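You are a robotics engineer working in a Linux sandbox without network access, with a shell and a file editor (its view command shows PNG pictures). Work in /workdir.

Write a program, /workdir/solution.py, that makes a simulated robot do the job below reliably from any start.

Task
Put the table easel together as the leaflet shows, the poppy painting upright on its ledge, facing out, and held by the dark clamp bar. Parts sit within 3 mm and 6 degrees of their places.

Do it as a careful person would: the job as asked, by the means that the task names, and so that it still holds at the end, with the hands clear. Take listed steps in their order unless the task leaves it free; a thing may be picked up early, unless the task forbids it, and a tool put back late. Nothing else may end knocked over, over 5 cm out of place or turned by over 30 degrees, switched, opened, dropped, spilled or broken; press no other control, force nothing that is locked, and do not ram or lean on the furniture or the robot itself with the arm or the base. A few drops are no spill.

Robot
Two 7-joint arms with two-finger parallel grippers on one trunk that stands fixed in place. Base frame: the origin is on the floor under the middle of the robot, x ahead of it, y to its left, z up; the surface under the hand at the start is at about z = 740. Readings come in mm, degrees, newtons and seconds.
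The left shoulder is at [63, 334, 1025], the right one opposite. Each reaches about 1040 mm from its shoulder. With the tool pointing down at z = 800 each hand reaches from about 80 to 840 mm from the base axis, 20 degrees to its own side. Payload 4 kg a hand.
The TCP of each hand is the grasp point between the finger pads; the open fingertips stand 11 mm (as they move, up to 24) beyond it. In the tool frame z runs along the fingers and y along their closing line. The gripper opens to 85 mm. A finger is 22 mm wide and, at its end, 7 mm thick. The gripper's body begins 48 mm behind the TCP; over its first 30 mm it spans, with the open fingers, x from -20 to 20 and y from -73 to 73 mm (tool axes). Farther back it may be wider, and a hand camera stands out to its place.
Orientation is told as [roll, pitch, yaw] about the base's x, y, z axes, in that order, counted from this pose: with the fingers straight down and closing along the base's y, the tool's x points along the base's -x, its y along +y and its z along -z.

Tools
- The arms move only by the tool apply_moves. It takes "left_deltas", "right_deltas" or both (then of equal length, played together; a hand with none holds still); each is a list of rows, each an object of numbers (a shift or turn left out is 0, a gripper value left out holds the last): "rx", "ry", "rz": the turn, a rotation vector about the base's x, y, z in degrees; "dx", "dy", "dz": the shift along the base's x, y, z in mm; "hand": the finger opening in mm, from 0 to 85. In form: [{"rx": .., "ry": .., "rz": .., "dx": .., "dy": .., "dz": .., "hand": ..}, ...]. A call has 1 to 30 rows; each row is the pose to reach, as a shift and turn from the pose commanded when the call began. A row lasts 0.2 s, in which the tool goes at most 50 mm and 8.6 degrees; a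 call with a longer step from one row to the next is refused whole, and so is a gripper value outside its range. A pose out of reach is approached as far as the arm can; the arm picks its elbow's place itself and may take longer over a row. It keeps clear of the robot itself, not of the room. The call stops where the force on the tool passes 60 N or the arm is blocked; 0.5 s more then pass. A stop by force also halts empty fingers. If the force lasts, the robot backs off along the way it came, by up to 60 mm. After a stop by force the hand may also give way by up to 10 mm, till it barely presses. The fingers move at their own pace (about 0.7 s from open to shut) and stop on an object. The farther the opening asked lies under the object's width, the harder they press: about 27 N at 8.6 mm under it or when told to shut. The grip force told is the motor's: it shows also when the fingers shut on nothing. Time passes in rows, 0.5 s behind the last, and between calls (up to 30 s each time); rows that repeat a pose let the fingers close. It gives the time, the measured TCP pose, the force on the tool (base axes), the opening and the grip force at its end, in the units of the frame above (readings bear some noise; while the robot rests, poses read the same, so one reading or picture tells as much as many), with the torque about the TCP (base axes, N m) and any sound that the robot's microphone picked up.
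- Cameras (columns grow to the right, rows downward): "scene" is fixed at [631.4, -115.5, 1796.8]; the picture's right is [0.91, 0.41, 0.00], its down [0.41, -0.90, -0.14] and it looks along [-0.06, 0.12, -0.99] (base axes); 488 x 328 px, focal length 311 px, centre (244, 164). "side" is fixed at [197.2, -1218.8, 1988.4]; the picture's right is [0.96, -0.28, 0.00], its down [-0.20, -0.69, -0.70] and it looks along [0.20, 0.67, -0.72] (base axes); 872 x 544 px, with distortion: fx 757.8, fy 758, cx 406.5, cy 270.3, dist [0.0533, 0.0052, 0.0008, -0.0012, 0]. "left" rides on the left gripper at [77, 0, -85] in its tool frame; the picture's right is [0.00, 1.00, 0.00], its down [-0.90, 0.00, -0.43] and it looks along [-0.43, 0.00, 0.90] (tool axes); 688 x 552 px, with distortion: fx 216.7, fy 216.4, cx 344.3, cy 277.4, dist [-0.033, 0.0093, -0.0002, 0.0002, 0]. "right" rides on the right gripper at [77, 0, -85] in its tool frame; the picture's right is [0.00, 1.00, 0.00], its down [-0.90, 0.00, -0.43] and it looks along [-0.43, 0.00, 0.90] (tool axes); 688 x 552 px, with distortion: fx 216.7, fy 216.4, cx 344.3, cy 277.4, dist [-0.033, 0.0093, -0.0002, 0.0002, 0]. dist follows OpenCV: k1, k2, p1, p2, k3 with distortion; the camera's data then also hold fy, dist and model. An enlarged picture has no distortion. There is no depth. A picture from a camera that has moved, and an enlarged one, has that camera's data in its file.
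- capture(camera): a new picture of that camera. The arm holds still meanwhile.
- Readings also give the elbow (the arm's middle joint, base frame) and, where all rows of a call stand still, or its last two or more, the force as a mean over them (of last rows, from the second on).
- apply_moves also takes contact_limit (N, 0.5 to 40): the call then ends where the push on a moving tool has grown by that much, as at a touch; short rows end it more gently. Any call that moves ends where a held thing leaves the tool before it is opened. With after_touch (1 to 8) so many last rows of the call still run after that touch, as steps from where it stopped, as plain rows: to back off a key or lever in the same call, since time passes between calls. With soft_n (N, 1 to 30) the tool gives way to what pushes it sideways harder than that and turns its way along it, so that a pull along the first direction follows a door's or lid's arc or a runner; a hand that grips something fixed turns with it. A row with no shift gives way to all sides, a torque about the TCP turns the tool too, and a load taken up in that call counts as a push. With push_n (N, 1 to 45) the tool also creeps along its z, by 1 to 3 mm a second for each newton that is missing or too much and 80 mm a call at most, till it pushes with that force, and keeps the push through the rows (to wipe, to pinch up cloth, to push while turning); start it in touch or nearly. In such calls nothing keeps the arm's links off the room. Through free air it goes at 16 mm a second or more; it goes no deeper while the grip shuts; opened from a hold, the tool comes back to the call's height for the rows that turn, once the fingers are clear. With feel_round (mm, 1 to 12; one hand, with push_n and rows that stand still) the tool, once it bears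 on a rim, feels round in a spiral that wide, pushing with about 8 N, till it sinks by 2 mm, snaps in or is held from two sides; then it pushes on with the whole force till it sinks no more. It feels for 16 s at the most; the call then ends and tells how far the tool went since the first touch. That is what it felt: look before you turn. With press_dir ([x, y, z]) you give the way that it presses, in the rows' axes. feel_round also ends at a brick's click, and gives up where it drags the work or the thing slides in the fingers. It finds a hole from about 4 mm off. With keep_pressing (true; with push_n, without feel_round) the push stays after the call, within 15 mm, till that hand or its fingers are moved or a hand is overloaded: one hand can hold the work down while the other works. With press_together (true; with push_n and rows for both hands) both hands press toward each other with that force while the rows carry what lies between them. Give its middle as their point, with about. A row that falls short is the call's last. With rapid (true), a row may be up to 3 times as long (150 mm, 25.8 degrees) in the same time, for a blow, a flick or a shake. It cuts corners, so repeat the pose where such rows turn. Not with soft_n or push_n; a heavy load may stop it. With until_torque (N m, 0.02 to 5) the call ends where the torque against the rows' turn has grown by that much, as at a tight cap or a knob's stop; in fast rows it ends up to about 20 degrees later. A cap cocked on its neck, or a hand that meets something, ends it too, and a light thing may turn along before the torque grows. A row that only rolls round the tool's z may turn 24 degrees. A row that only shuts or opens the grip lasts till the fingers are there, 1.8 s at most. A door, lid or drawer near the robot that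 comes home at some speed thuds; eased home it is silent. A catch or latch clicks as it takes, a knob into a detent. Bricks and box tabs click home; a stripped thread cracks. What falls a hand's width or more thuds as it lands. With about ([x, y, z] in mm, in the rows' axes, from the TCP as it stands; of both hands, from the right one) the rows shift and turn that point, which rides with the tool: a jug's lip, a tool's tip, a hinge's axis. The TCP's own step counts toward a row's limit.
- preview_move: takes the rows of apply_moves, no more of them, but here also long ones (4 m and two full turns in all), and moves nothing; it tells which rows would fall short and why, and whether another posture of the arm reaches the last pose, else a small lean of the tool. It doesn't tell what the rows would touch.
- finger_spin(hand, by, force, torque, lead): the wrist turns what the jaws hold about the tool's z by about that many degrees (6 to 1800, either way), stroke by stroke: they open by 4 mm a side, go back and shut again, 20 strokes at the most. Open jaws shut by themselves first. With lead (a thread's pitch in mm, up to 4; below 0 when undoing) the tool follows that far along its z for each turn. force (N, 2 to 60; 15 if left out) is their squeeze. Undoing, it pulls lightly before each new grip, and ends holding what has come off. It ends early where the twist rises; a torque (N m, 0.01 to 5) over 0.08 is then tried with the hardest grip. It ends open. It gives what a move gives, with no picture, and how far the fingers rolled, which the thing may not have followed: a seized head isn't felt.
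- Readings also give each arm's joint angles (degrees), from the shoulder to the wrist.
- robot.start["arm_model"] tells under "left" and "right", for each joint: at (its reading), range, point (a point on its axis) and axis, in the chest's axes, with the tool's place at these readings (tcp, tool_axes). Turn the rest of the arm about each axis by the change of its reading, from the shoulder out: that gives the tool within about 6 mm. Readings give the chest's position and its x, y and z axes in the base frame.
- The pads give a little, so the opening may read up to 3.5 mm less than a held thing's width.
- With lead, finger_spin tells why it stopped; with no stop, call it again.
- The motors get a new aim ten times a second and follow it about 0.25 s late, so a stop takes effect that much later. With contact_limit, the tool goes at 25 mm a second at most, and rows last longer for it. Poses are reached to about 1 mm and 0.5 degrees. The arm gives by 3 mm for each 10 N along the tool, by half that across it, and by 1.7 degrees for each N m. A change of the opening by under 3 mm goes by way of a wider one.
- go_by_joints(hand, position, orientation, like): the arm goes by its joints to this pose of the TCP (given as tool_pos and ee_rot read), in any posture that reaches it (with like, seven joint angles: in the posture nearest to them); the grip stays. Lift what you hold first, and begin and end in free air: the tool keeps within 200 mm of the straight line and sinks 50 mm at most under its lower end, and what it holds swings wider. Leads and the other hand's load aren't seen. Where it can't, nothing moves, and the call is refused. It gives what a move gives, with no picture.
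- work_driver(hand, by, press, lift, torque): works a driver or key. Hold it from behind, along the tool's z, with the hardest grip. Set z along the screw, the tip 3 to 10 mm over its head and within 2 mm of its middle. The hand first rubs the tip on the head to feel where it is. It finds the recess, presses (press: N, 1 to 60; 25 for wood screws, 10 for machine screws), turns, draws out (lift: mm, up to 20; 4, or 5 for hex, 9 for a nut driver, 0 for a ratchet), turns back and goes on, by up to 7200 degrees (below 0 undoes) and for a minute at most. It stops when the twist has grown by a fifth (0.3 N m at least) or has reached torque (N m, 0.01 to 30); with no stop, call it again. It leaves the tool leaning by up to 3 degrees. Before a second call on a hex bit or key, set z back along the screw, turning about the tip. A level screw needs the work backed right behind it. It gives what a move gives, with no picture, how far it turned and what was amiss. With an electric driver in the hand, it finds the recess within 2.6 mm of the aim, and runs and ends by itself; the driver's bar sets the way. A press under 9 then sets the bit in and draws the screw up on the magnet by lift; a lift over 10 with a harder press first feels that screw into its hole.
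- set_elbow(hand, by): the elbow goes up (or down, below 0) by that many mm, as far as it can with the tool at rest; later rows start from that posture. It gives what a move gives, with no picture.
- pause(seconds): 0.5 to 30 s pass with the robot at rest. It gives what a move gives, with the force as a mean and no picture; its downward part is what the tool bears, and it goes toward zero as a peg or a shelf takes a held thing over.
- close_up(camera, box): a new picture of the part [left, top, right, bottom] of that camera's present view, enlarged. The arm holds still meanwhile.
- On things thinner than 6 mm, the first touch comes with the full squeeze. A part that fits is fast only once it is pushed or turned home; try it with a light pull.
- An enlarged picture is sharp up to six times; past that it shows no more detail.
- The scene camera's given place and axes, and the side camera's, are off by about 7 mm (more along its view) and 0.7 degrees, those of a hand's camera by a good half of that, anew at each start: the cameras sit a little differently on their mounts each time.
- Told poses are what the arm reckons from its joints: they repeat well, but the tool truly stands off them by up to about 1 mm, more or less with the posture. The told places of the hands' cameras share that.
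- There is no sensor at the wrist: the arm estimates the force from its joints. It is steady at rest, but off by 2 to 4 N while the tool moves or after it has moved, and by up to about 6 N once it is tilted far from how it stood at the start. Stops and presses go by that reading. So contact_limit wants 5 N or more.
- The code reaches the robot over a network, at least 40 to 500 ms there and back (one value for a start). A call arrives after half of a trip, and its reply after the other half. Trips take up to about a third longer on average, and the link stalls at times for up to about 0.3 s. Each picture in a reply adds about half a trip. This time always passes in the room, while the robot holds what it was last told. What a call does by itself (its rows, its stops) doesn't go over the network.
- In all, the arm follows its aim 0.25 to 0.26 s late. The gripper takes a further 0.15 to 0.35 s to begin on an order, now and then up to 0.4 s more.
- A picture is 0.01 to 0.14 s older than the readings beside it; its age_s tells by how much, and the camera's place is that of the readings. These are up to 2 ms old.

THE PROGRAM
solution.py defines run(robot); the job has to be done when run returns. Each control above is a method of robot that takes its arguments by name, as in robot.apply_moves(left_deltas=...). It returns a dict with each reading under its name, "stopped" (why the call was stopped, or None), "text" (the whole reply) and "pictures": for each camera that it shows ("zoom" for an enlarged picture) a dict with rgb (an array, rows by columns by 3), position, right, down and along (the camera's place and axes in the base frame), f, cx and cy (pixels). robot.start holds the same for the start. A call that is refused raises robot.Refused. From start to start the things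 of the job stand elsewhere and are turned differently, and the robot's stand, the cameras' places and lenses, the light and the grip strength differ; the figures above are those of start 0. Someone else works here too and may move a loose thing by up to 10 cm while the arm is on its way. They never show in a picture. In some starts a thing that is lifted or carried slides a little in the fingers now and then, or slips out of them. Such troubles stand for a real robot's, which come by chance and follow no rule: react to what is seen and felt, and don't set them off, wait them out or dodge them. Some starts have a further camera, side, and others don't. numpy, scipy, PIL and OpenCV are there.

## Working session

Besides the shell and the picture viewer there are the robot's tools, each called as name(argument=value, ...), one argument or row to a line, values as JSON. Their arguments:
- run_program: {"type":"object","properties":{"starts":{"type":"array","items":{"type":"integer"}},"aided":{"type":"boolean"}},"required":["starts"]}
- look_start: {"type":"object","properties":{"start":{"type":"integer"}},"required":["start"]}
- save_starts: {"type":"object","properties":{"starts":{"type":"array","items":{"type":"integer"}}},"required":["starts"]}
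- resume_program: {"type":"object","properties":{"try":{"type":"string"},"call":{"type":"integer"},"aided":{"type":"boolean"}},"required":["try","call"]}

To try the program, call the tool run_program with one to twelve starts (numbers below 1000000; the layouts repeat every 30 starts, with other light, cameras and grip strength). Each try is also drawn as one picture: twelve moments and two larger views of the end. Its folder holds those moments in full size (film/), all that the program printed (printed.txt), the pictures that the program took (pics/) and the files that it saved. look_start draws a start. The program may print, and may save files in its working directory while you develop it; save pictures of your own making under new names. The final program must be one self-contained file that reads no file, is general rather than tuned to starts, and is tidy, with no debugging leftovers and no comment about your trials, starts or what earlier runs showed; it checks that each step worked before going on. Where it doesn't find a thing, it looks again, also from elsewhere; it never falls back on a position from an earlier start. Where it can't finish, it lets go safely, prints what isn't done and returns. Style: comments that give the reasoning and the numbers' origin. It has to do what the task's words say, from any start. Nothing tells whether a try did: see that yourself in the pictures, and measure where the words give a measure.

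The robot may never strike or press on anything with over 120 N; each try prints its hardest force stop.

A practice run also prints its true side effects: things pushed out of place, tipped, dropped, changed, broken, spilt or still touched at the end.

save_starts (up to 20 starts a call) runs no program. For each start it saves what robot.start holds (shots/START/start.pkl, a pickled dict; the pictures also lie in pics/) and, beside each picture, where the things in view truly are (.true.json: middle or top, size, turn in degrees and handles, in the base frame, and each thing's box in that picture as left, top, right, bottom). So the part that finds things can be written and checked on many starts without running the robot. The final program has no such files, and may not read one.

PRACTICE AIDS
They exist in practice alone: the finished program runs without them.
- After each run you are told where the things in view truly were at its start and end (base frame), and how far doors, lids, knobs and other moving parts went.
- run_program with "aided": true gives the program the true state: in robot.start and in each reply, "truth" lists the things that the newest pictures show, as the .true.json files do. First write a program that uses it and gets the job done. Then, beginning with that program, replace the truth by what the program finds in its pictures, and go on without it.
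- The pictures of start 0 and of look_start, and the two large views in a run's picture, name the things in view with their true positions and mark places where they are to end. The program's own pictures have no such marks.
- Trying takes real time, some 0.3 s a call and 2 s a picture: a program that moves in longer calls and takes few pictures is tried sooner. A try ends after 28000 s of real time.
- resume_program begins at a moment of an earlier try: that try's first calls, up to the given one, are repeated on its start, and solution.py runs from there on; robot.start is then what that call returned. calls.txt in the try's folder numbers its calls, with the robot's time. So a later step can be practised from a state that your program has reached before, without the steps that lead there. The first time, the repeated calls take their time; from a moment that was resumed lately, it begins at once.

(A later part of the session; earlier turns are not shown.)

```bash
cd /workdir && ls -la . src tools runs && cat src/a_geom.py src/b_shapes.py
```

```text
.:
total 52
drwxr-xr-x  9 agent agent  4096 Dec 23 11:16 .
drwxr-xr-x 22 root  root   4096 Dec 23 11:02 ..
drwxr-xr-x  2 agent agent  4096 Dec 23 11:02 pics
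drwxr-xr-x  8 agent agent  4096 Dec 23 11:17 runs
drwxr-xr-x 32 agent agent  4096 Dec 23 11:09 shots
-rw-r--r--  1 agent agent 12331 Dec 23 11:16 solution.py
drwxr-xr-x  2 agent agent  4096 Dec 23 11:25 src
drwxr-xr-x  3 agent agent  4096 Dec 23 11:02 start0
drwxr-xr-x  2 agent agent  4096 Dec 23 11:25 tools
drwxr-xr-x  2 agent agent  4096 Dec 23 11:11 v

runs:
total 32
drwxr-xr-x 8 agent agent 4096 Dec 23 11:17 .
drwxr-xr-x 9 agent agent 4096 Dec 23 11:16 ..
drwxr-xr-x 4 agent agent 4096 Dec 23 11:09 003_start0
drwxr-xr-x 4 agent agent 4096 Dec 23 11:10 004_start0
drwxr-xr-x 4 agent agent 4096 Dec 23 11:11 005_start0
drwxr-xr-x 4 agent agent 4096 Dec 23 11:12 006_start0
drwxr-xr-x 4 agent agent 4096 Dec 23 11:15 007_start3
drwxr-xr-x 4 agent agent 4096 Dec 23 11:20 008_start3

src:
total 60
drwxr-xr-x 2 agent agent  4096 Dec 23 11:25 .
drwxr-xr-x 9 agent agent  4096 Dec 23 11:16 ..
-rw-r--r-- 1 agent agent  1955 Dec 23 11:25 a_geom.py
-rw-r--r-- 1 agent agent  8132 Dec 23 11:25 b_shapes.py
-rw-r--r-- 1 agent agent 13585 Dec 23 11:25 c_vision.py
-rw-r--r-- 1 agent agent  3890 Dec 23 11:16 d_kin.py
-rw-r--r-- 1 agent agent  2694 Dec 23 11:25 dev_rec.py
-rw-r--r-- 1 agent agent  4512 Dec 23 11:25 e_hand.py
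-rw-r--r-- 1 agent agent  4518 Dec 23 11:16 probe_lib.py

tools:
total 28
drwxr-xr-x 2 agent agent 4096 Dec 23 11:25 .
drwxr-xr-x 9 agent agent 4096 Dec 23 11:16 ..
-rw-r--r-- 1 agent agent  558 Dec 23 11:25 build.py
-rw-r--r-- 1 agent agent 1263 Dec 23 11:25 dev.py
-rw-r--r-- 1 agent agent 3004 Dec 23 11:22 meas.py
-rw-r--r-- 1 agent agent  389 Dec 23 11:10 mont.py
-rw-r--r-- 1 agent agent  470 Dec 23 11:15 show.py
import collections
import functools
import itertools

import cv2
import numpy as np
from scipy.spatial import ConvexHull
from scipy.spatial.transform import Rotation

# ---------------------------------------------------------------------------
# Poses: 4x4 matrices in mm; angles in degrees
# ---------------------------------------------------------------------------


def unit(v):
    v = np.asarray(v, float)
    return v / np.maximum(np.linalg.norm(v, axis=-1, keepdims=True), 1e-12)


def pose(axes=np.eye(3), at=(0, 0, 0)):
    T = np.eye(4)
    T[:3, :3], T[:3, 3] = axes, at
    return T


def shift(x=0.0, y=0.0, z=0.0):
    return pose(at=(x, y, z))


def turn(x=0.0, y=0.0, z=0.0):
    """The turn by a rotation vector."""
    return pose(Rotation.from_rotvec([x, y, z], degrees=True).as_matrix())


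def inv(T):
    return pose(T[:3, :3].T, -T[:3, :3].T @ T[:3, 3])


def apply(T, points):
    return np.asarray(points, float) @ T[:3, :3].T + T[:3, 3]


def rotvec(R):
    return Rotation.from_matrix(R).as_rotvec(degrees=True)


def gap(A, B):
    """Shift and rotation vector (base axes) that lead from pose A to pose B."""
    return np.r_[B[:3, 3] - A[:3, 3], rotvec(B[:3, :3] @ A[:3, :3].T)]


def apart(A, B):
    """Distance and angle between two poses."""
    g = gap(A, B)
    return np.linalg.norm(g[:3]), np.linalg.norm(g[3:])


def moved(A, g):
    """The inverse of gap()."""
    return pose(turn(*g[3:])[:3, :3] @ A[:3, :3], A[:3, 3] + g[:3])


def between(A, B, mm, degrees):
    """Poses from A (left out) to B, in equal steps no longer than given."""
    dist, angle = apart(A, B)
    n = int(max(1, np.ceil(dist / mm), np.ceil(angle / degrees)))
    g = gap(A, B)
    return [moved(A, g * i / n) for i in range(1, n + 1)]


def through(poses, mm, degrees):
    return [T for A, B in zip(poses, poses[1:]) for T in between(A, B, mm, degrees)]


DOWN = pose(np.diag([-1.0, 1.0, -1.0]))  # the tool at roll = pitch = yaw = 0


# ---------------------------------------------------------------------------
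# Shapes: unions of convex solids, for fitting pictures and for keeping clear
# ---------------------------------------------------------------------------

# The hand camera on its mount as told (tool frame; its x right, y down, z ahead).
MOUNT = shift(77, 0, -84.6) @ turn(y=-25.46) @ turn(z=90)


def box(x0, x1, y0, y1, z0, z1):
    return np.array(list(itertools.product((x0, x1), (y0, y1), (z0, z1))), float)


def prism(outline, y0, y1):
    """An (x, z) outline drawn out along y."""
    return np.array([(x, y, z) for x, z in outline for y in (y0, y1)], float)


def circle(radius, x=0.0, z=0.0, sides=16):
    return [(x + radius * np.cos(a), z + radius * np.sin(a)) for a in np.arange(sides) * 2 * np.pi / sides]


class Shape:
    """Solids (each given by its corners), and the rims of holes: (corners, outward normal of the face)."""

    def __init__(self, solids, rims=(), spacing=2.5, rounding=0.0):
        self.solids, self.rims, self.planes = solids, rims, []
        self.corners = np.vstack(solids)
        self.middle = (self.corners.min(0) + self.corners.max(0)) / 2
        self.radius = np.linalg.norm(self.corners - self.middle, axis=1).max()
        edges = []  # two ends, the normals of the two faces, the solid's number, the edge's radius
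        for k, (corners, radius) in enumerate(zip(solids, np.broadcast_to(rounding, len(solids)))):
            planes = np.unique(ConvexHull(corners).equations.round(5) + 0.0, axis=0)
            self.planes.append(planes)
            on = np.abs(corners @ planes[:, :3].T + planes[:, 3]) < 0.02
            for i, j in zip(*np.nonzero(np.triu(on.T.astype(int) @ on == 2, 1))):
                edges.append((*corners[on[:, i] & on[:, j]], planes[i, :3], planes[j, :3], k, radius))
        for corners, normal in rims:
            for a, b in zip(corners, np.roll(corners, 1, 0)):
                edges.append((a, b, normal, unit(corners.mean(0) - (a + b) / 2), -1, 0.0))
        rows = []
        for number, (a, b, n1, n2, k, radius) in enumerate(edges):
            count = max(1, round(np.linalg.norm(b - a) / (spacing if k >= 0 else 1.5)))
            t = (np.arange(count)[:, None] + 0.5) / count
            rows.append(np.c_[a + t * (b - a), np.tile(np.r_[unit(b - a), n1, n2, k, radius, number], (count, 1))])
        rows = np.vstack(rows)
        self.cloud = rows[:, :3]
        # Where two solids meet there is no edge to be seen.
        for k, planes in enumerate(self.planes):
            inside = (rows[:, :3] @ planes[:, :3].T + planes[:, 3]).max(1) < 0.05
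            rows = rows[~inside | (rows[:, 12] == k) | (rows[:, 12] < 0)]
        self.points, self.tangents, self.normal1, self.normal2 = (rows[:, i:i + 3] for i in (0, 3, 6, 9))
        self.is_rim, self.rounding, self.edge = rows[:, 12] < 0, rows[:, 13], rows[:, 14].astype(int)

    def distance(self, points):
        """How far points lie outside (a lower bound; below 0 inside)."""
        return np.min([(planes[:, :3] @ points.T + planes[:, 3:]).max(0) for planes in self.planes], 0)

    def hides(self, points, eye, grown=0.0):
        """Which points it hides from the eye."""
        hidden = np.zeros(len(points), bool)
        for planes in self.planes:
            at_eye = (planes[:, :3] @ eye + planes[:, 3] - grown)[:, None]
            if at_eye.max() < 0:  # the camera's own housing
                continue
            at_point = planes[:, :3] @ points.T + planes[:, 3:] - grown
            slope = at_eye - at_point
            cut = -at_point / np.where(np.abs(slope) < 1e-9, 1e-9, slope)
            enter = np.where(slope <= -1e-9, cut, 0).max(0).clip(0, None)
            leave = np.where(slope > -1e-9, cut, 1).min(0).clip(None, 1)
            hidden |= enter < leave
        return hidden


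def clearance(a, A, b, B, far=30.0):
    """The room between shape a at pose A and shape b at pose B; no more than far."""
    room = far
    for one, other, T in ((a, b, inv(B) @ A), (b, a, inv(A) @ B)):
        low, high = other.corners.min(0) - far, other.corners.max(0) + far
        corners = apply(T, one.corners)
        if (corners.max(0) < low).any() or (corners.min(0) > high).any():
            return far
        points = apply(T, one.cloud)
        points = points[((points > low) & (points < high)).all(1)]
        if len(points):
            room = min(room, other.distance(points).min())
    return room


def mortises(half_x, half_y, *faces):
    """The rims of the two rectangular holes for the posts, on faces given as (z, +1 or -1)."""
    return [(np.array([(i * half_x, y + j * half_y, z) for i, j in ((-1, -1), (1, -1), (1, 1), (-1, 1))]),
             np.array([0.0, 0.0, way])) for y in (-POST_Y, POST_Y) for z, way in faces]


# The kit, as measured in calibrated close-ups. Each part's axes are those of the finished easel:
# x to its back, y to the robot's left, z up. The bars have their origin under the middle between
# their two holes, a post in its foot, a peg where head and shaft meet.
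POST_Y = 60.0
HOLE_Z = 62.0  # a post's peg hole, above its foot
BASE = Shape([box(-20, 20, -90, 90, 0, 38), box(-75, 75, 90, 112, 0, 26), box(-75, 75, -112, -90, 0, 26)],
             mortises(10.3, 7.3, (38, 1)), rounding=[0.5, 2, 2])
POST = Shape([prism([(-10, 0), (10, 0), (10, 225), (6, 240), (-6, 240), (-10, 225)], -7, 7),
              prism([(-6, 240), (6, 240), (6, 251), (2.5, 258), (-2.5, 258), (-6, 251)], -4, 4)],
             [(prism(circle(3.3, z=HOLE_Z), 7 * way, 0)[::2], np.array([0.0, way, 0.0])) for way in (-1, 1)],
             rounding=0.8)
PEG = Shape([np.vstack([prism(circle(7), 0, 16.5), prism(circle(5.5), 18, 0)[::2]]),
             np.vstack([prism(circle(3), -16.7, 0), prism(circle(1.8), -18, 0)[::2]])], spacing=1.2)
LEDGE = Shape([box(-47, 16, -105, 105, 0, 14), box(-28, 16, -80, 80, 14, 28),
               prism([(-47, 14), (-42, 14), (-42, 21), (-44, 25), (-47, 25)], -105, 105)],
              mortises(10.6, 7.6, (28, 1), (0, -1)), rounding=0.5)
CLAMP = Shape([box(-28, 16, -85, 85, 0, 22), box(-28, -24, -30, 30, -7, 0)],
              mortises(10.7, 7.7, (22, 1), (0, -1)), rounding=0.5)
RAIL = Shape([box(-12, 12, -80, 80, 0, 14)], mortises(6.5, 4.5, (14, 1), (0, -1)), rounding=0.5)
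PAINTING = Shape([box(-5, 5, -90, 90, 0, 120)])
# The drawing board, from the middle of its top: the plate, four battens, the painting's stand, the pegs' cradles.
BOARD = Shape([box(-150, 150, -400, 400, -8, 0)]
              + [box(-125, end, y - 5, y + 5, 0, 8) for y, end in ((320, 100), (190, 100), (-190, -15), (-310, -15))]
              + [box(x, x + 7, -300, -180, 0, 14) for x in (32.5, 50.5)]
              + [box(x, x + 3, y, y + 16, 0, 3) for x in (-114, -99) for y in (-68, 52)], spacing=5)


def fingertip(opening):
    """How far the fingertips stand beyond the TCP: they swing on 57 mm links, from 11 mm when open."""
    return np.sqrt(57.15 ** 2 - (opening / 2 - 4.9) ** 2) - 33


@functools.lru_cache(None)
def hand_shape(opening):
    """The gripper with its camera and wrist, in the tool frame."""
    y, tip = opening / 2, fingertip(opening)
    knuckle = (57 + 0.13 * opening, -61 - 0.2 * opening)

    def link(outline, width):  # a (y, z) outline drawn out along x
        return prism(outline, -width / 2, width / 2)[:, [1, 0, 2]]

    finger = [box(-11, 11, y, y + 7, tip - 38, tip), box(-8, 8, y + 7, y + 12, tip - 40, tip - 7),
              link([(y + 2, tip - 38), (y + 14, tip - 38), (y + 32, tip - 48), knuckle,
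                    (knuckle[0] - 3, knuckle[1] - 8), (30, -86)], 28),
              link([(y + 2, tip - 52), (y + 14, tip - 58), (20, -84), (6, -78)], 39)]
    wrist = prism(circle(40, sides=8), -310, -95)[:, [0, 2, 1]]
    camera = apply(MOUNT, box(-20, 20, -15, 15, -25, 4))
    return Shape(finger + [solid * (1, -1, 1) for solid in finger]
                 + [link([(-16, -48), (16, -48), (38, -76), (38, -95), (-38, -95), (-38, -76)], 32), wrist, camera,
                    box(30, 75, -46, 46, -165, -126), box(30, 75, -8, 8, -126, -98), box(-56, -30, -16, 16, -124, -84)], spacing=5)
```

```bash
cd /workdir && cat src/c_vision.py
```

```text
# ---------------------------------------------------------------------------
# Seeing: shapes are fitted to the edges in the hand cameras' pictures
# ---------------------------------------------------------------------------

MOUNT_DOUBT = [4] * 3 + [0.8] * 3  # how far a camera sits off its told place
POSTURE_DOUBT = [0.3] * 3 + [0.07] * 3  # how far the arm's reckoning changes from posture to posture

# What is known of a thing beforehand: its pose, with six deviations (own axes) about a pivot.
Guess = collections.namedtuple("Guess", "shape pose doubt pivot")
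# What the pictures say: its pose, the share of its outline that they bear out, and the samples in view.
Sighting = collections.namedtuple("Sighting", "pose support samples")


class View:
    """One picture by a hand's camera; blockers are the hands' (shape, pose) when it was taken."""

    def __init__(self, picture, hand, blockers):
        self.f, self.centre = picture["f"], np.array([picture["cx"], picture["cy"]]) - 0.5
        rgb = np.asarray(picture["rgb"])
        if "dist" in picture:
            ideal = np.array([[self.f, 0, self.centre[0]], [0, self.f, self.centre[1]], [0, 0, 1]])
            lens = ideal.copy()
            lens[1, 1] = picture["fy"]
            rgb = cv2.undistort(rgb, lens, np.asarray(picture["dist"], float), None, ideal)
        self.rgb = cv2.GaussianBlur(rgb.astype(np.float32), (0, 0), 0.7)
        self.size = np.array(rgb.shape[1::-1])
        # The camera's axes are told more finely than the tool's angles.
        axes = Rotation.from_matrix(np.c_[picture["right"], picture["down"], picture["along"]]).as_matrix()
        self.tool = pose(axes @ MOUNT[:3, :3].T, hand.at[:3, 3])
        self.hand, self.blockers, self.jitter = hand, blockers, np.zeros(6)
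        self.place()

    def place(self):
        self.camera = moved(self.tool @ self.hand.mount, self.jitter)

    def project(self, points):
        """Pixel positions and depths."""
        local = apply(inv(self.camera), points)
        return local[..., :2] / np.maximum(local[..., 2:], 1) * self.f + self.centre, local[..., 2]

    def contains(self, pixels, depth):
        return (depth > 30) & ((pixels > 4) & (pixels < self.size - 5)).all(-1)

    def colours(self, pixels):
        return cv2.remap(self.rgb, pixels.astype(np.float32), None, cv2.INTER_LINEAR, borderMode=cv2.BORDER_REPLICATE)


def visible_edges(view, shape, T, others):
    """The edge samples that should show: their numbers, their places on the shape, and which are outlines."""
    eye = apply(inv(T), view.camera[:3, 3])
    sight = unit(eye - shape.points)
    facing1, facing2 = (sight * shape.normal1).sum(1), (sight * shape.normal2).sum(1)
    bend = (shape.normal1 * shape.normal2).sum(1)
    outline = facing1 * facing2 <= 0
    crease = (np.minimum(facing1, facing2) > 0.12) & (bend < 0.6)
    which = np.nonzero(np.where(shape.is_rim, facing1 > 0.25, outline | crease)
                       & (np.abs((sight * shape.tangents).sum(1)) < 0.985)
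                       & view.contains(*view.project(apply(T, shape.points))))[0]
    which = which[~shape.hides(shape.points[which], eye, -0.15)]
    for things, grown in ((others, -0.15), (view.blockers, 1.0)):
        for other, O in things:
            rel = inv(O) @ T
            which = which[~other.hides(apply(rel, shape.points[which]), apply(rel, eye), grown)]
    # A rounded edge shows inside the sharp one: at the tangent if an outline, else mid-way round.
    middle = (shape.normal1 + shape.normal2)[which]
    across = unit(np.cross(sight[which], shape.tangents[which]))
    across *= np.sign((across * middle).sum(1, keepdims=True))
    out = np.where(outline[which, None], across, unit(middle))
    points = shape.points[which] + shape.rounding[which, None] * (out - middle / (1 + bend[which, None]))
    return which, points, (outline | shape.is_rim)[which]


class Trace:
    """A shape's edges in one view, with the colour steps found across each, within reach mm."""

    def __init__(self, view, shape, T, others, reach):
        self.view = view
        which, self.points, self.outline = visible_edges(view, shape, T, others)
        if not len(which):
            return
        pixels, depth = view.project(apply(T, self.points))
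        along = unit(view.project(apply(T, self.points + shape.tangents[which]))[0] - pixels)
        self.normal = along[:, ::-1] * (1, -1)
        self.scale = view.f / depth  # pixels a mm
        span = int(np.clip(reach * np.median(self.scale), 3, 90)) + 2
        steps = np.arange(-span, span + 1)
        line = pixels[:, None] + steps[:, None] * self.normal[:, None]
        profile = sum(view.colours(line + k * along[:, None]) for k in (-1.5, 0, 1.5)) / 3
        slope = np.linalg.norm(profile[:, 2:] - profile[:, :-2], axis=2) / 2
        before, here, after = slope[:, :-2], slope[:, 1:-1], slope[:, 2:]
        # Steps count by contrast, so that edges in the shade weigh as much as lit ones.
        contrast = here / (profile[:, 2:-2].mean(2) + 60)
        peaks = np.where((here >= before) & (here > after), contrast, 0)
        best = np.argsort(-peaks, axis=1)[:, :5]
        fine = steps[2:-2] + 0.5 * (before - after) / np.minimum(before - 2 * here + after, -1e-6)
        self.found = np.take_along_axis(fine, best, 1) + (pixels * self.normal).sum(1, keepdims=True)
        self.strength = np.clip((np.take_along_axis(peaks, best, 1) - 0.02) / 0.06, 0, 1)
        # The samples of one edge share their errors: a long edge counts by the root of its length.
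        edge = shape.edge[which]
        self.weight = np.where(self.outline, 1.0, 0.25) / np.sqrt(np.bincount(edge)[edge])

    def match(self, T, width):
        """Each sample's best step: how far off it is (pixels) and how well it agrees (0 to 1)."""
        pixels, _ = self.view.project(apply(T, self.points))
        miss = self.found - (pixels * self.normal).sum(1, keepdims=True)
        agree = self.strength / (1 + (miss / np.hypot(width * self.scale, 1.0)[:, None]) ** 2) ** 2
        best = agree.argmax(1)[:, None]
        return np.take_along_axis(miss, best, 1)[:, 0], np.take_along_axis(agree, best, 1)[:, 0]


def fit(views, guesses, others, reach, calibrated=None):
    """Fits the guessed things, up to reach mm off, to the views; others only hide them.

    Robust least squares over the things' poses, a small shift of each view and, if a hand is
    to be calibrated, its camera's mount. Gives a Sighting for each guess.
    """
    poses = [guess.pose for guess in guesses]
    blocks = np.arange(6 * (len(guesses) + len(views) + 1)).reshape(-1, 6)
    rad = np.pi / 180
    for width in [w for w in (16, 8, 4, 2) if w <= reach] + [1.0, 0.5]:
        placed = [(guess.shape, T) for guess, T in zip(guesses, poses)]
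        traces = [(i, len(guesses) + v, Trace(view, *placed[i], others + placed[:i] + placed[i + 1:], 1.5 * width + 0.5))
                  for i in range(len(guesses)) for v, view in enumerate(views)]
        traces = [entry for entry in traces if len(entry[2].points)]
        for _ in range(4):
            H, b = np.zeros((blocks.size, blocks.size)), np.zeros(blocks.size)
            priors = [(gap(T @ shift(*guess.pivot), guess.pose @ shift(*guess.pivot)), guess.doubt, guess.pose[:3, :3])
                      for guess, T in zip(guesses, poses)]
            priors += [(-view.jitter, POSTURE_DOUBT, np.eye(3)) for view in views]
            priors += [(gap(calibrated.mount if calibrated else MOUNT, MOUNT), MOUNT_DOUBT, np.eye(3))]
            for index, (miss, doubt, axes) in zip(blocks, priors):
                J = np.kron(np.eye(2), axes.T) / np.asarray(doubt, float)[:, None]
                H[np.ix_(index, index)] += J.T @ J
                b[index] += J.T @ J @ miss
            for i, v, trace in traces:
                camera, tool_axes = trace.view.camera, trace.view.tool[:3, :3] * bool(calibrated)
                miss, agree = trace.match(poses[i], width)
                points = apply(poses[i], trace.points)
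                local = apply(inv(camera), points)
                slope = np.c_[trace.normal, -(trace.normal * local[:, :2]).sum(1) / local[:, 2]]
                slope = slope * trace.scale[:, None] @ camera[:3, :3].T  # pixels a mm, base axes
                swing = np.cross(camera[:3, 3] - points, slope) * rad
                J = np.hstack([slope, np.cross(points - apply(poses[i], guesses[i].pivot), slope) * rad,
                               -slope, swing, -slope @ tool_axes, swing @ tool_axes])
                index = blocks[[i, v, -1]].ravel()
                weight = trace.weight * agree / (0.7 ** 2 + (0.3 * width * trace.scale) ** 2)
                H[np.ix_(index, index)] += J.T @ (J * weight[:, None])
                b[index] += J.T @ (weight * miss)
            step = np.linalg.solve(H, b).reshape(-1, 6)
            poses = [moved(T @ shift(*guess.pivot), g) @ inv(shift(*guess.pivot))
                     for guess, T, g in zip(guesses, poses, step)]
            if calibrated:
                calibrated.mount = moved(calibrated.mount, step[-1])
            for view, g in zip(views, step[len(guesses):]):
                view.jitter = view.jitter + g
                view.place()
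    sightings = []
    for i, T in enumerate(poses):
        borne_out, total, samples = 0.0, 1e-9, 0
        for trace in (trace for k, _, trace in traces if k == i):
            weight = trace.weight * trace.outline
            borne_out += weight @ (trace.match(T, 1.0)[1] > 0.2)
            total, samples = total + weight.sum(), samples + trace.outline.sum()
        sightings.append(Sighting(T, borne_out / total, samples))
    DEV.fitted(views, guesses, others, sightings, H)  #DEV
    for view in views:
        view.jitter = np.zeros(6)
        view.place()
    return sightings


def edge_maps(view, blur):
    """For eight directions of an edge's normal: how strong a colour step lies within blur pixels."""
    dx, dy = (cv2.Sobel(view.rgb, cv2.CV_32F, *order, scale=1 / 8) for order in ((1, 0), (0, 1)))
    light = view.rgb.mean(2) + 60
    maps = []
    for angle in np.arange(8) * np.pi / 8:
        across = np.linalg.norm(dx * np.cos(angle) + dy * np.sin(angle), axis=2)
        along = np.linalg.norm(dy * np.cos(angle) - dx * np.sin(angle), axis=2)
        strength = np.clip(((across - 1.5 * along) / light - 0.02) / 0.08, 0, 1).astype(np.float32)
        spread = cv2.dilate(strength, cv2.getStructuringElement(cv2.MORPH_ELLIPSE, (2 * int(blur / 2) + 1,) * 2))
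        maps.append(cv2.GaussianBlur(spread, (0, 0), blur / 2))
    return np.array(maps)


def wooden(rgb):
    """Light and dark wood are twice as red as blue; the table, the board and the leaflet are not."""
    return rgb[..., 0] > 1.4 * rgb[..., 2] + 8


def likely_poses(views, shape, stance, centre, extent, of_wood, count):
    """Coarse search for a shape that rests on one side (stance) near centre, at any yaw.

    Compares the edges of its upper faces with the first view's on a grid; the best places then
    slide along that view's rays, and all the views choose their height.
    """
    upward = np.maximum(shape.normal1 @ stance[2, :3], shape.normal2 @ stance[2, :3])
    sideways = np.minimum(shape.normal1 @ stance[2, :3], shape.normal2 @ stance[2, :3])
    which = np.nonzero((upward > 0.1) & (sideways < 0.1))[0]
    which = which[::max(1, len(which) // 60)]
    corners = apply(stance, shape.corners)
    low, high = corners.min(0), corners.max(0)
    top = np.r_[(low + high)[:2] / 2, high[2]]
    points, tangents = apply(stance, shape.points[which]) - top, shape.tangents[which] @ stance[:3, :3].T
    pitch = np.clip(shape.radius / 20, 2.5, 10)
    maps = [edge_maps(view, max(1.5, 0.8 * pitch * view.f / view.project(centre)[1])) for view in views]

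    def look_up(view, spots):
        pixels, depth = view.project(spots)
        return np.clip(pixels.round().astype(int), 0, view.size - 1), view.contains(pixels, depth)

    def score(v, spots, yaw):
        view, R = views[v], turn(z=yaw)
        samples = spots[:, None] + apply(R, points)
        pixels, inside = look_up(view, samples)
        ahead = view.project(samples + apply(R, tangents))[0] - view.project(samples)[0]
        way = np.round(np.arctan2(ahead[..., 0], -ahead[..., 1]) * 8 / np.pi).astype(int) % 8
        return np.where(inside, maps[v][way, pixels[..., 1], pixels[..., 0]], 0.15).mean(1)

    ticks = np.arange(-extent, extent + 1, pitch)
    spots = centre + np.array([(x, y, high[2] - low[2]) for x in ticks for y in ticks])
    pixels, keep = look_up(views[0], spots)
    if of_wood:
        keep &= wooden(views[0].rgb[pixels[:, 1], pixels[:, 0]])
    spots = spots[keep]
    if not len(spots):
        return []
    yaws = np.arange(0, 360, 5 if shape.radius > 50 else 15)
    scores = np.array([score(0, spots, yaw) for yaw in yaws])
    found = []
    while len(found) < 6 * count and scores.max() > 0.15:
        y, s = np.unravel_index(scores.argmax(), scores.shape)
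        scores[np.ix_(np.abs((yaws - yaws[y] + 180) % 360 - 180) <= 2 * yaws[1],
                      np.linalg.norm(spots - spots[s], axis=1) < 2.5 * pitch)] = 0
        ray = views[0].camera[:3, 3] - spots[s]
        rises = np.arange(-12, 41, 3.0)
        slid = spots[s] + rises[:, None] * ray / ray[2]
        joint = np.mean([score(v, slid, yaws[y]) for v in range(len(views))], 0) - np.abs(rises) / 1000
        found.append((joint.max(), shift(*slid[joint.argmax()]) @ turn(z=yaws[y]) @ shift(*-top) @ stance))
    return sorted(found, key=lambda entry: -entry[0])[:count]
```

```bash
cd /workdir && cat src/d_kin.py src/e_hand.py src/dev_rec.py tools/build.py tools/dev.py
```

```text
# ---------------------------------------------------------------------------
# The arm's kinematics, to choose postures that stay clear of the joint limits
# ---------------------------------------------------------------------------


class Chain:
    def __init__(self, model, chest):
        self.zero = np.array(model["at"], float)
        self.low, self.high = np.array(model["range"], float).T
        self.points = apply(chest, model["point"])
        self.axes = unit(model["axis"]) @ chest[:3, :3].T
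        axes = Rotation.from_matrix(np.array(model["tool_axes"]).T).as_matrix()
        self.tool = chest @ pose(axes, model["tcp"])
        self.cross = np.array([np.cross(np.eye(3), a) for a in self.axes])

    def forward(self, q):
        """For rows of joint angles: tool poses, joint points and joint axes."""
        angle = np.radians(q - self.zero)[:, :, None, None]
        turns = np.eye(3) + np.sin(angle) * self.cross + (1 - np.cos(angle)) * (self.cross @ self.cross)
        R, t = np.tile(np.eye(3), (len(q), 1, 1)), np.zeros((len(q), 3))
        points, axes = [], []
        for i in range(7):
            points.append(R @ self.points[i] + t)
            axes.append(R @ self.axes[i])
            R = R @ turns[:, i]
            t = points[-1] - R @ self.points[i]
        T = np.tile(np.eye(4), (len(q), 1, 1))
        T[:, :3, :3], T[:, :3, 3] = R, t
        return T @ self.tool, np.stack(points, 1), np.stack(axes, 1)

    def solve(self, goal, q, rounds):
        """Damped least squares from each row of q; gives the angles and which rows got there."""
        for _ in range(rounds):
            T, points, axes = self.forward(q)
            # 300 mm (the wrist-to-tool length) weigh as much as one radian.
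            miss = np.c_[(goal[:3, 3] - T[:, :3, 3]) / 300,
                         np.radians(rotvec(goal[:3, :3] @ T[:, :3, :3].transpose(0, 2, 1)))]
            Jt = np.concatenate([np.cross(axes, T[:, None, :3, 3] - points) / 300, axes], 2)
            step = (Jt @ np.linalg.solve(Jt.transpose(0, 2, 1) @ Jt + 1e-3 * np.eye(6), miss[..., None]))[..., 0]
            step /= np.maximum(1, np.abs(step).max(1, keepdims=True) / 0.5)
            q = np.clip(q + np.degrees(step), self.low, self.high)
        return q, np.linalg.norm(miss, axis=1) < 0.01

    def strain(self, q):
        """Grows near joint limits and the straight wrist, and with a low or inward elbow."""
        room = np.minimum(q - self.low, self.high - q)
        elbow = self.forward(q)[1][:, 3]
        outward = elbow[:, 1] * np.sign(self.points[0, 1])
        return ((np.maximum(0, 1 - room / 30) ** 2).sum(1) * 10
                + np.maximum(0, 1 - np.abs(q[:, 5]) / 25) ** 2 * 5
                + np.maximum(0, 1 - (elbow[:, 2] - self.points[1, 2]) / 400) ** 2 * 5
                + np.maximum(0, 1 - outward / 330) ** 2 * 5)

    def postures(self, path):
        """Postures at path[0] from which the whole path can be followed, with their strain, best first."""
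        seeds = np.array([[a, 35, b, 90, c, d, e]
                          for a, b in ((-40, -60), (0, -30), (20, 0), (40, 30), (80, 60))
                          for c, d in ((0, 60), (90, 60), (-90, 60), (0, -50))
                          for e in (-120, 0, 120)], float)
        first, ok = self.solve(path[0], seeds, 30)
        first = first[ok]
        worst = self.follow(first, path)[1] if len(first) else np.zeros(0)
        order = [i for i in np.argsort(worst) if np.isfinite(worst[i])]
        return first[order], worst[order]

    def follow(self, q, path):
        """Tracks a path from each row of q: the last angles and the worst strain (inf if it falls short)."""
        worst = self.strain(q)
        for T in through(path, 60, 15):
            q, ok = self.solve(T, q, 4)
            worst = np.where(ok, np.maximum(worst, self.strain(q)), np.inf)
        return q, worst


# ---------------------------------------------------------------------------
# One arm: moves in absolute poses, its fingers and its camera
# ---------------------------------------------------------------------------


class Setback(Exception):
    """A step didn't work out; it may be tried again."""


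class Hand:
    def __init__(self, robot, readings, name):
        self.robot, self.readings, self.name = robot, readings, name
        self.side = 1 if name == "left" else -1
        chest = pose(np.array(readings["chest axes"]).T, readings["chest position"])
        self.chain = Chain(readings["arm_model"][name], chest)
        self.lens = readings["pictures"][name]
        self.mount = MOUNT
        self.load = None  # the part in the fingers
        self.hold = None  # its pose in the tool frame

    def reading(self, key):
        return np.array(self.readings[f"{self.name}_{key}"], float)

    @property
    def at(self):
        axes = Rotation.from_euler("xyz", self.reading("ee_rot"), degrees=True).as_matrix()
        return pose(axes, self.reading("tool_pos")) @ DOWN

    @property
    def opening(self):
        return float(self.reading("opening"))

    @property
    def shape(self):
        return hand_shape(int(np.clip(round(self.opening), 0, 85)))

    def play(self, poses, opening=None, **options):
        """Runs through the poses, one a row. Gives why it was stopped, or None."""
        origin = self.at
        for first in range(0, len(poses), 30):
            batch = poses[first:first + 30]
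            rows = [dict(zip(("dx", "dy", "dz", "rx", "ry", "rz"), gap(origin, T).tolist())) for T in batch]
            if opening is not None:
                rows = [{**row, "hand": float(opening)} for row in rows]
            reply = self.robot.apply_moves(**{f"{self.name}_deltas": rows}, **options)
            self.readings.update(reply)
            if reply["stopped"]:
                return reply["stopped"]
            origin = batch[-1]
        return None

    def move(self, path, opening=None, pace=1.0):
        """Through free air along the path, easing off and in so that the arm is at rest afterwards."""
        dense = [self.at] + through([self.at] + path, 4.6 * pace, 0.8 * pace)  # tenths of a row
        last, marks = len(dense) - 1, [0]
        while marks[-1] < last:
            marks.append(marks[-1] + max(1, min(10, marks[-1] + 3, (last - marks[-1] + 1) // 2)))
        stopped = self.play([dense[i] for i in marks[1:] + [last]], opening)
        if stopped:
            raise Setback(f"the {self.name} arm was stopped: {stopped}")
        dist, angle = apart(self.at, path[-1])
        if dist > 8 or angle > 4:
            raise Setback(f"the {self.name} arm fell short")

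    def grip(self, opening):
        self.play([self.at] * 3, opening)

    def change_posture(self, goal, angles):
        orientation = Rotation.from_matrix((goal @ DOWN)[:3, :3]).as_euler("xyz", degrees=True)
        self.readings.update(self.robot.go_by_joints(hand=self.name, position=goal[:3, 3].tolist(),
                                                     orientation=orientation.tolist(), like=angles.tolist()))

    def picture(self, points):
        """An enlarged picture that frames the points, six times at most: past that it shows no more."""
        local = apply(inv(self.at @ self.mount), points)
        flat = np.clip(local[:, :2] / np.maximum(local[:, 2:], 1), -1.7, 1.7)
        k1, k2 = self.lens.get("dist", (0, 0))[:2]
        r2 = (flat ** 2).sum(1, keepdims=True)
        size = np.array(self.lens["rgb"].shape[1::-1])
        pixels = flat * (1 + k1 * r2 + k2 * r2 ** 2) * self.lens["f"] + (self.lens["cx"], self.lens["cy"])
        low, high = np.clip(pixels.min(0), 0, size), np.clip(pixels.max(0), 0, size)
        half = size / 2 * np.clip(((high - low) / size).max(), 1 / 6, 0.9)
        middle = np.clip((low + high) / 2, half, size - half)
        frame = np.r_[middle - half, middle + half].round().astype(int).tolist()
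        return self.robot.close_up(camera=self.name, box=frame)["pictures"]["zoom"]


def viewpoint(target, azimuth, elevation, distance, roll=0):
    """The tool pose from which the camera sees the target along the tool's z, clear of the fingers.

    With no roll the camera is on the hand's underside, or on the azimuth's side of an upright hand.
    """
    return (shift(*target) @ turn(z=azimuth - 180) @ turn(y=elevation - 90) @ DOWN @ turn(z=roll)
            @ shift(*-MOUNT[:3, 3]) @ shift(z=-distance))


import pickle, time, os, sys, traceback
np.set_printoptions(precision=2, suppress=True, linewidth=220)
class DEV:
    draw = None
    last = None
    @staticmethod
    def fitted(views, guesses, others, sightings, H):
        DEV.last = (views, guesses, others, sightings, H, [v.camera for v in views], [v.jitter for v in views])
    @staticmethod
    def show(tag):
        if DEV.draw: DEV.draw(tag)
def log(*a): print(*a)
class Rec:
    def __init__(s, robot, old=None, upto=0):
        s.robot = robot; s.Refused = robot.Refused; s.old = old; s.upto = upto
        s.start = old[0][2] if old else robot.start
        s.calls = [('start', {}, s.start)]; s.n = 0; s.truth = s.start.get('truth')
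        DEV.rec = s
    def __getattr__(s, name):
        def call(**kw):
            if s.old and s.n < s.upto:
                if len(s.calls) >= len(s.old): raise SystemExit('log ends')
                n0, kw0, r = s.old[len(s.calls)]
                if n0 != name: raise SystemExit(f'replay differs at {s.n+1}: {n0} / {name}')
            else:
                try: r = getattr(s.robot, name)(**kw)
                except s.Refused as e: r = str(e)
            s.calls.append((name, kw, r))
            if isinstance(r, str): print('   REFUSED', name, r); raise s.Refused(r)
            s.n += 1
            s.truth = r.get('truth') or s.truth
            if 'clock' in r:
                h = kw.get('hand') or ('left' if 'left_deltas' in kw else 'right' if 'right_deltas' in kw else s.h); s.h = h
                extra = [l for l in r['text'].split('\n') if not l.startswith(('left_', 'right_', 'chest', 'clock', 'left joints', 'right joints'))]
                print(f'   #{s.n} t={r["clock"]} {h[0]}', name[:5], r[h+'_tool_pos'], r[h+'_ee_rot'], 'F', r[h+'_contact_force'], 'o', r[h+'_opening'], r[h+'_gripper_force'], 'J', [int(a) for a in r[h+'_joint angles']], {k: v for k, v in kw.items() if k in ('contact_limit', 'push_n', 'soft_n')} or '', r['stopped'] or '', *extra)
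            return r
        return call
_run = run
def run(robot):
    old = pickle.load(open(RESUME[0], 'rb')) if RESUME else None
    rec = Rec(robot, old, RESUME[1] if RESUME else 0)
    t0 = time.time()
    real = sys.stdout
    if not getattr(robot, 'offline', 0): sys.stdout = open('dev.txt', 'w')
    try: _run(rec)
    except Exception: traceback.print_exc(file=sys.stdout); raise
    finally:
        print('cpu', round(time.process_time()), 'real', round(time.time() - t0))
        if not getattr(robot, 'offline', 0):
            pickle.dump(rec.calls, open('log.pkl', 'wb')); sys.stdout.close(); sys.stdout = real
            print(''.join(l for l in open('dev.txt') if not l.startswith(' '))[-1200:])
import sys,glob,re
# build.py [final | dev [run call]]
src=''.join(open(f).read() for f in sorted(glob.glob('/workdir/src/[a-z]_*.py')))
if len(sys.argv)>1 and sys.argv[1]=='final':
    src=''.join(l for l in src.splitlines(True) if '#DEV' not in l).rstrip()+'\n'
else:
    res=(glob.glob(f'/workdir/runs/{sys.argv[2]}*/log.pkl')[0],int(sys.argv[3])) if len(sys.argv)>3 else None
    src+=f'\nRESUME={res!r}\n'+open('/workdir/src/dev_rec.py').read()
if __name__=='__main__':
    compile(src,'solution.py','exec'); open('/workdir/solution.py','w').write(src)
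import pickle,time,sys,json,glob
for _f in sorted(glob.glob('/workdir/src/[a-z]_*.py')): exec(compile(open(_f).read(),_f,'exec'))
if 'run' not in globals(): run=None
RESUME=None
exec(open('/workdir/src/dev_rec.py').read())
def overlay(view,things,others=[],k=1,tag=''):
    im=cv2.resize(view.rgb.clip(0,255).astype(np.uint8),None,fx=k,fy=k,interpolation=cv2.INTER_CUBIC)
    for i,(s,T) in enumerate(things):
        w,p,o=visible_edges(view,s,T,others+things[:i]+things[i+1:])
        px=(view.project(apply(T,p))[0]+.5)*k-.5
        for q,oo in zip(px,o): cv2.circle(im,tuple(np.round(q*16).astype(int)),12,(0,255,0) if oo else (255,0,255),-1,cv2.LINE_AA,4)
    cv2.putText(im,tag,(5,18),0,.6,(0,255,255),2)
    return im
def mont(ims,cols,out):
    ims=list(ims);H=max(i.shape[0] for i in ims);W=max(i.shape[1] for i in ims)
    ims=[np.pad(i,((0,H-i.shape[0]),(0,W-i.shape[1]),(0,0))) for i in ims]
    while len(ims)%cols: ims.append(ims[0]*0)
    cv2.imwrite(out,np.vstack([np.hstack(ims[i:i+cols]) for i in range(0,len(ims),cols)])[...,::-1])
def truth(s):
    th={}
    for f in sorted(glob.glob(f'/workdir/shots/{s%30}/pics/*.true.json')):
        for t in json.load(open(f))['things']: th[(t['name'],tuple(t['centre']))]=t
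    return list(th.values())
```

```bash
cd /workdir && ls -la v start0/pics shots/0 shots/0/pics runs/008_start3 && cat shots/0/pics/000_scene.true.json | head -c 5000; cat tools/mont.py tools/show.py
```

```text
runs/008_start3:
total 45980
drwxr-xr-x 4 agent agent     4096 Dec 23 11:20 .
drwxr-xr-x 8 agent agent     4096 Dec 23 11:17 ..
-rw-r--r-- 1 agent agent     2570 Jan  1  1970 calls.txt
drwxr-xr-x 2 agent agent     4096 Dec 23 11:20 film
-rw-r--r-- 1 agent agent  1661756 Jan  1  1970 film.png
-rw-r--r-- 1 agent agent 45366359 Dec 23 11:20 log.pkl
drwxr-xr-x 2 agent agent     4096 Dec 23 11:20 pics
-rw-r--r-- 1 agent agent    13701 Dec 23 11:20 printed.txt
-rw-r--r-- 1 agent agent    12331 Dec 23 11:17 solution.py

shots/0:
total 4104
drwxr-xr-x  3 agent agent    4096 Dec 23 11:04 .
drwxr-xr-x 32 agent agent    4096 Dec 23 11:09 ..
drwxr-xr-x  2 agent agent    4096 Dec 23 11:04 pics
-rw-r--r--  1 agent agent 4187304 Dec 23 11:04 start.pkl

shots/0/pics:
total 2060
drwxr-xr-x 2 agent agent   4096 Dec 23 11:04 .
drwxr-xr-x 3 agent agent   4096 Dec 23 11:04 ..
-rw-r--r-- 1 agent agent    270 Jan  1  1970 000_left.json
-rw-r--r-- 1 agent agent 605713 Jan  1  1970 000_left.png
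-rw-r--r-- 1 agent agent   1938 Jan  1  1970 000_left.true.json
-rw-r--r-- 1 agent agent    271 Jan  1  1970 000_right.json
-rw-r--r-- 1 agent agent 522976 Jan  1  1970 000_right.png
-rw-r--r-- 1 agent agent   1943 Jan  1  1970 000_right.true.json
-rw-r--r-- 1 agent agent    193 Jan  1  1970 000_scene.json
-rw-r--r-- 1 agent agent 237282 Jan  1  1970 000_scene.png
-rw-r--r-- 1 agent agent   1910 Jan  1  1970 000_scene.true.json
-rw-r--r-- 1 agent agent    276 Jan  1  1970 000_side.json
-rw-r--r-- 1 agent agent 696379 Jan  1  1970 000_side.png
-rw-r--r-- 1 agent agent   1943 Jan  1  1970 000_side.true.json

start0/pics:
total 2000
drwxr-xr-x 2 agent agent   4096 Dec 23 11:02 .
drwxr-xr-x 3 agent agent   4096 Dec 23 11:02 ..
-rw-r--r-- 1 agent agent    270 Jan  1  1970 000_left.json
-rw-r--r-- 1 agent agent 581511 Jan  1  1970 000_left.png
-rw-r--r-- 1 agent agent    271 Jan  1  1970 000_right.json
-rw-r--r-- 1 agent agent 510817 Jan  1  1970 000_right.png
-rw-r--r-- 1 agent agent    193 Jan  1  1970 000_scene.json
-rw-r--r-- 1 agent agent 246534 Jan  1  1970 000_scene.png
-rw-r--r-- 1 agent agent    276 Jan  1  1970 000_side.json
-rw-r--r-- 1 agent agent 678151 Jan  1  1970 000_side.png

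v:
total 8360
drwxr-xr-x 2 agent agent    4096 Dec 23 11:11 .
drwxr-xr-x 9 agent agent    4096 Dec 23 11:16 ..
-rw-r--r-- 1 agent agent 2785165 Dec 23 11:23 a.png
-rw-r--r-- 1 agent agent 3328422 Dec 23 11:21 b.png
-rw-r--r-- 1 agent agent 2434908 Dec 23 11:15 c.png
{"time_s": 0.0, "things": [{"name": "easel post", "centre": [470.0, 219.0, 763.0], "size": [14.0, 20.0, 258.0], "yaw": 89.0, "tilt": 90, "foot_top_z": [756.0, 770.0], "box": [223, 71, 257, 138]}, {"name": "easel peg", "centre": [465.0, 16.0, 755.0], "size": [14.0, 14.0, 36.0], "yaw": -164.0, "tilt": 90, "foot_top_z": [748.0, 762.0], "box": [212, 150, 219, 160]}, {"name": "easel post", "centre": [470.0, -289.0, 763.0], "size": [14.0, 20.0, 258.0], "yaw": 91.0, "tilt": 90, "foot_top_z": [756.0, 770.0], "box": [157, 233, 182, 278]}, {"name": "easel peg", "centre": [465.0, -86.0, 755.0], "size": [14.0, 14.0, 36.0], "yaw": -164.0, "tilt": 90, "foot_top_z": [748.0, 762.0]}, {"name": "easel ledge", "centre": [542.0, 220.0, 770.0], "size": [210.0, 63.0, 28.0], "yaw": -90.0, "tilt": 0, "foot_top_z": [756.0, 784.0], "box": [239, 80, 281, 142]}, {"name": "poppy painting", "centre": [615.0, -275.0, 808.0], "size": [180.0, 10.0, 120.0], "yaw": -90.0, "tilt": 0, "foot_top_z": [748.0, 868.0], "box": [200, 228, 231, 290]}, {"name": "dark clamp bar", "centre": [674.0, 299.0, 762.0], "size": [170.0, 44.0, 29.0], "yaw": 18.0, "tilt": 10, "foot_top_z": [740.0, 785.0], "box": [279, 96, 330, 117]}, {"name": "easel top rail", "centre": [530.0, -285.0, 763.0], "size": [160.0, 24.0, 14.0], "yaw": -90.0, "tilt": 0, "foot_top_z": [756.0, 770.0], "box": [178, 222, 207, 272]}, {"name": "easel base", "centre": [575.0, -35.0, 767.0], "size": [224.0, 150.0, 38.0], "yaw": -90.0, "tilt": 0, "foot_top_z": [748.0, 786.0], "box": [211, 143, 272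, 223]}, {"name": "table easel drawing board", "centre": [570.0, -35.0, 751.0], "size": [800.0, 300.0, 22.0], "yaw": -90.0, "tilt": 0, "foot_top_z": [740.0, 762.0], "box": [143, 64, 323, 315]}, {"name": "table easel leaflet", "centre": [890.0, -113.0, 873.0], "size": [420.0, 193.0, 265.0], "yaw": -78.0, "tilt": 0, "foot_top_z": [740.0, 1005.0], "box": [273, 176, 374, 328]}]}import sys
from PIL import Image
# mont.py out cols rot files...
out,cols,rot=sys.argv[1],int(sys.argv[2]),int(sys.argv[3])
ims=[Image.open(f).convert('RGB').rotate(rot) for f in sys.argv[4:]]
w=max(i.width for i in ims);h=max(i.height for i in ims)
rows=(len(ims)+cols-1)//cols
M=Image.new('RGB',(w*cols,h*rows))
for k,i in enumerate(ims): M.paste(i,((k%cols)*w,(k//cols)*h))
M.save(out)
import sys,pickle,numpy as np,cv2
log=pickle.load(open(sys.argv[1]+'/log.pkl','rb'));out=sys.argv[2];cols=int(sys.argv[3])
ims=[]
for i in sys.argv[4:]:
    p=log[int(i)];im=np.zeros((552,688,3),np.uint8);a=p['rgb'][:552,:688];im[:a.shape[0],:a.shape[1]]=a
    cv2.putText(im,i+' '+p['tag'],(5,18),0,.6,(0,255,0),2);ims.append(im)
while len(ims)%cols: ims.append(ims[0]*0)
cv2.imwrite(out,np.vstack([np.hstack(ims[i:i+cols]) for i in range(0,len(ims),cols)])[...,::-1])
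```

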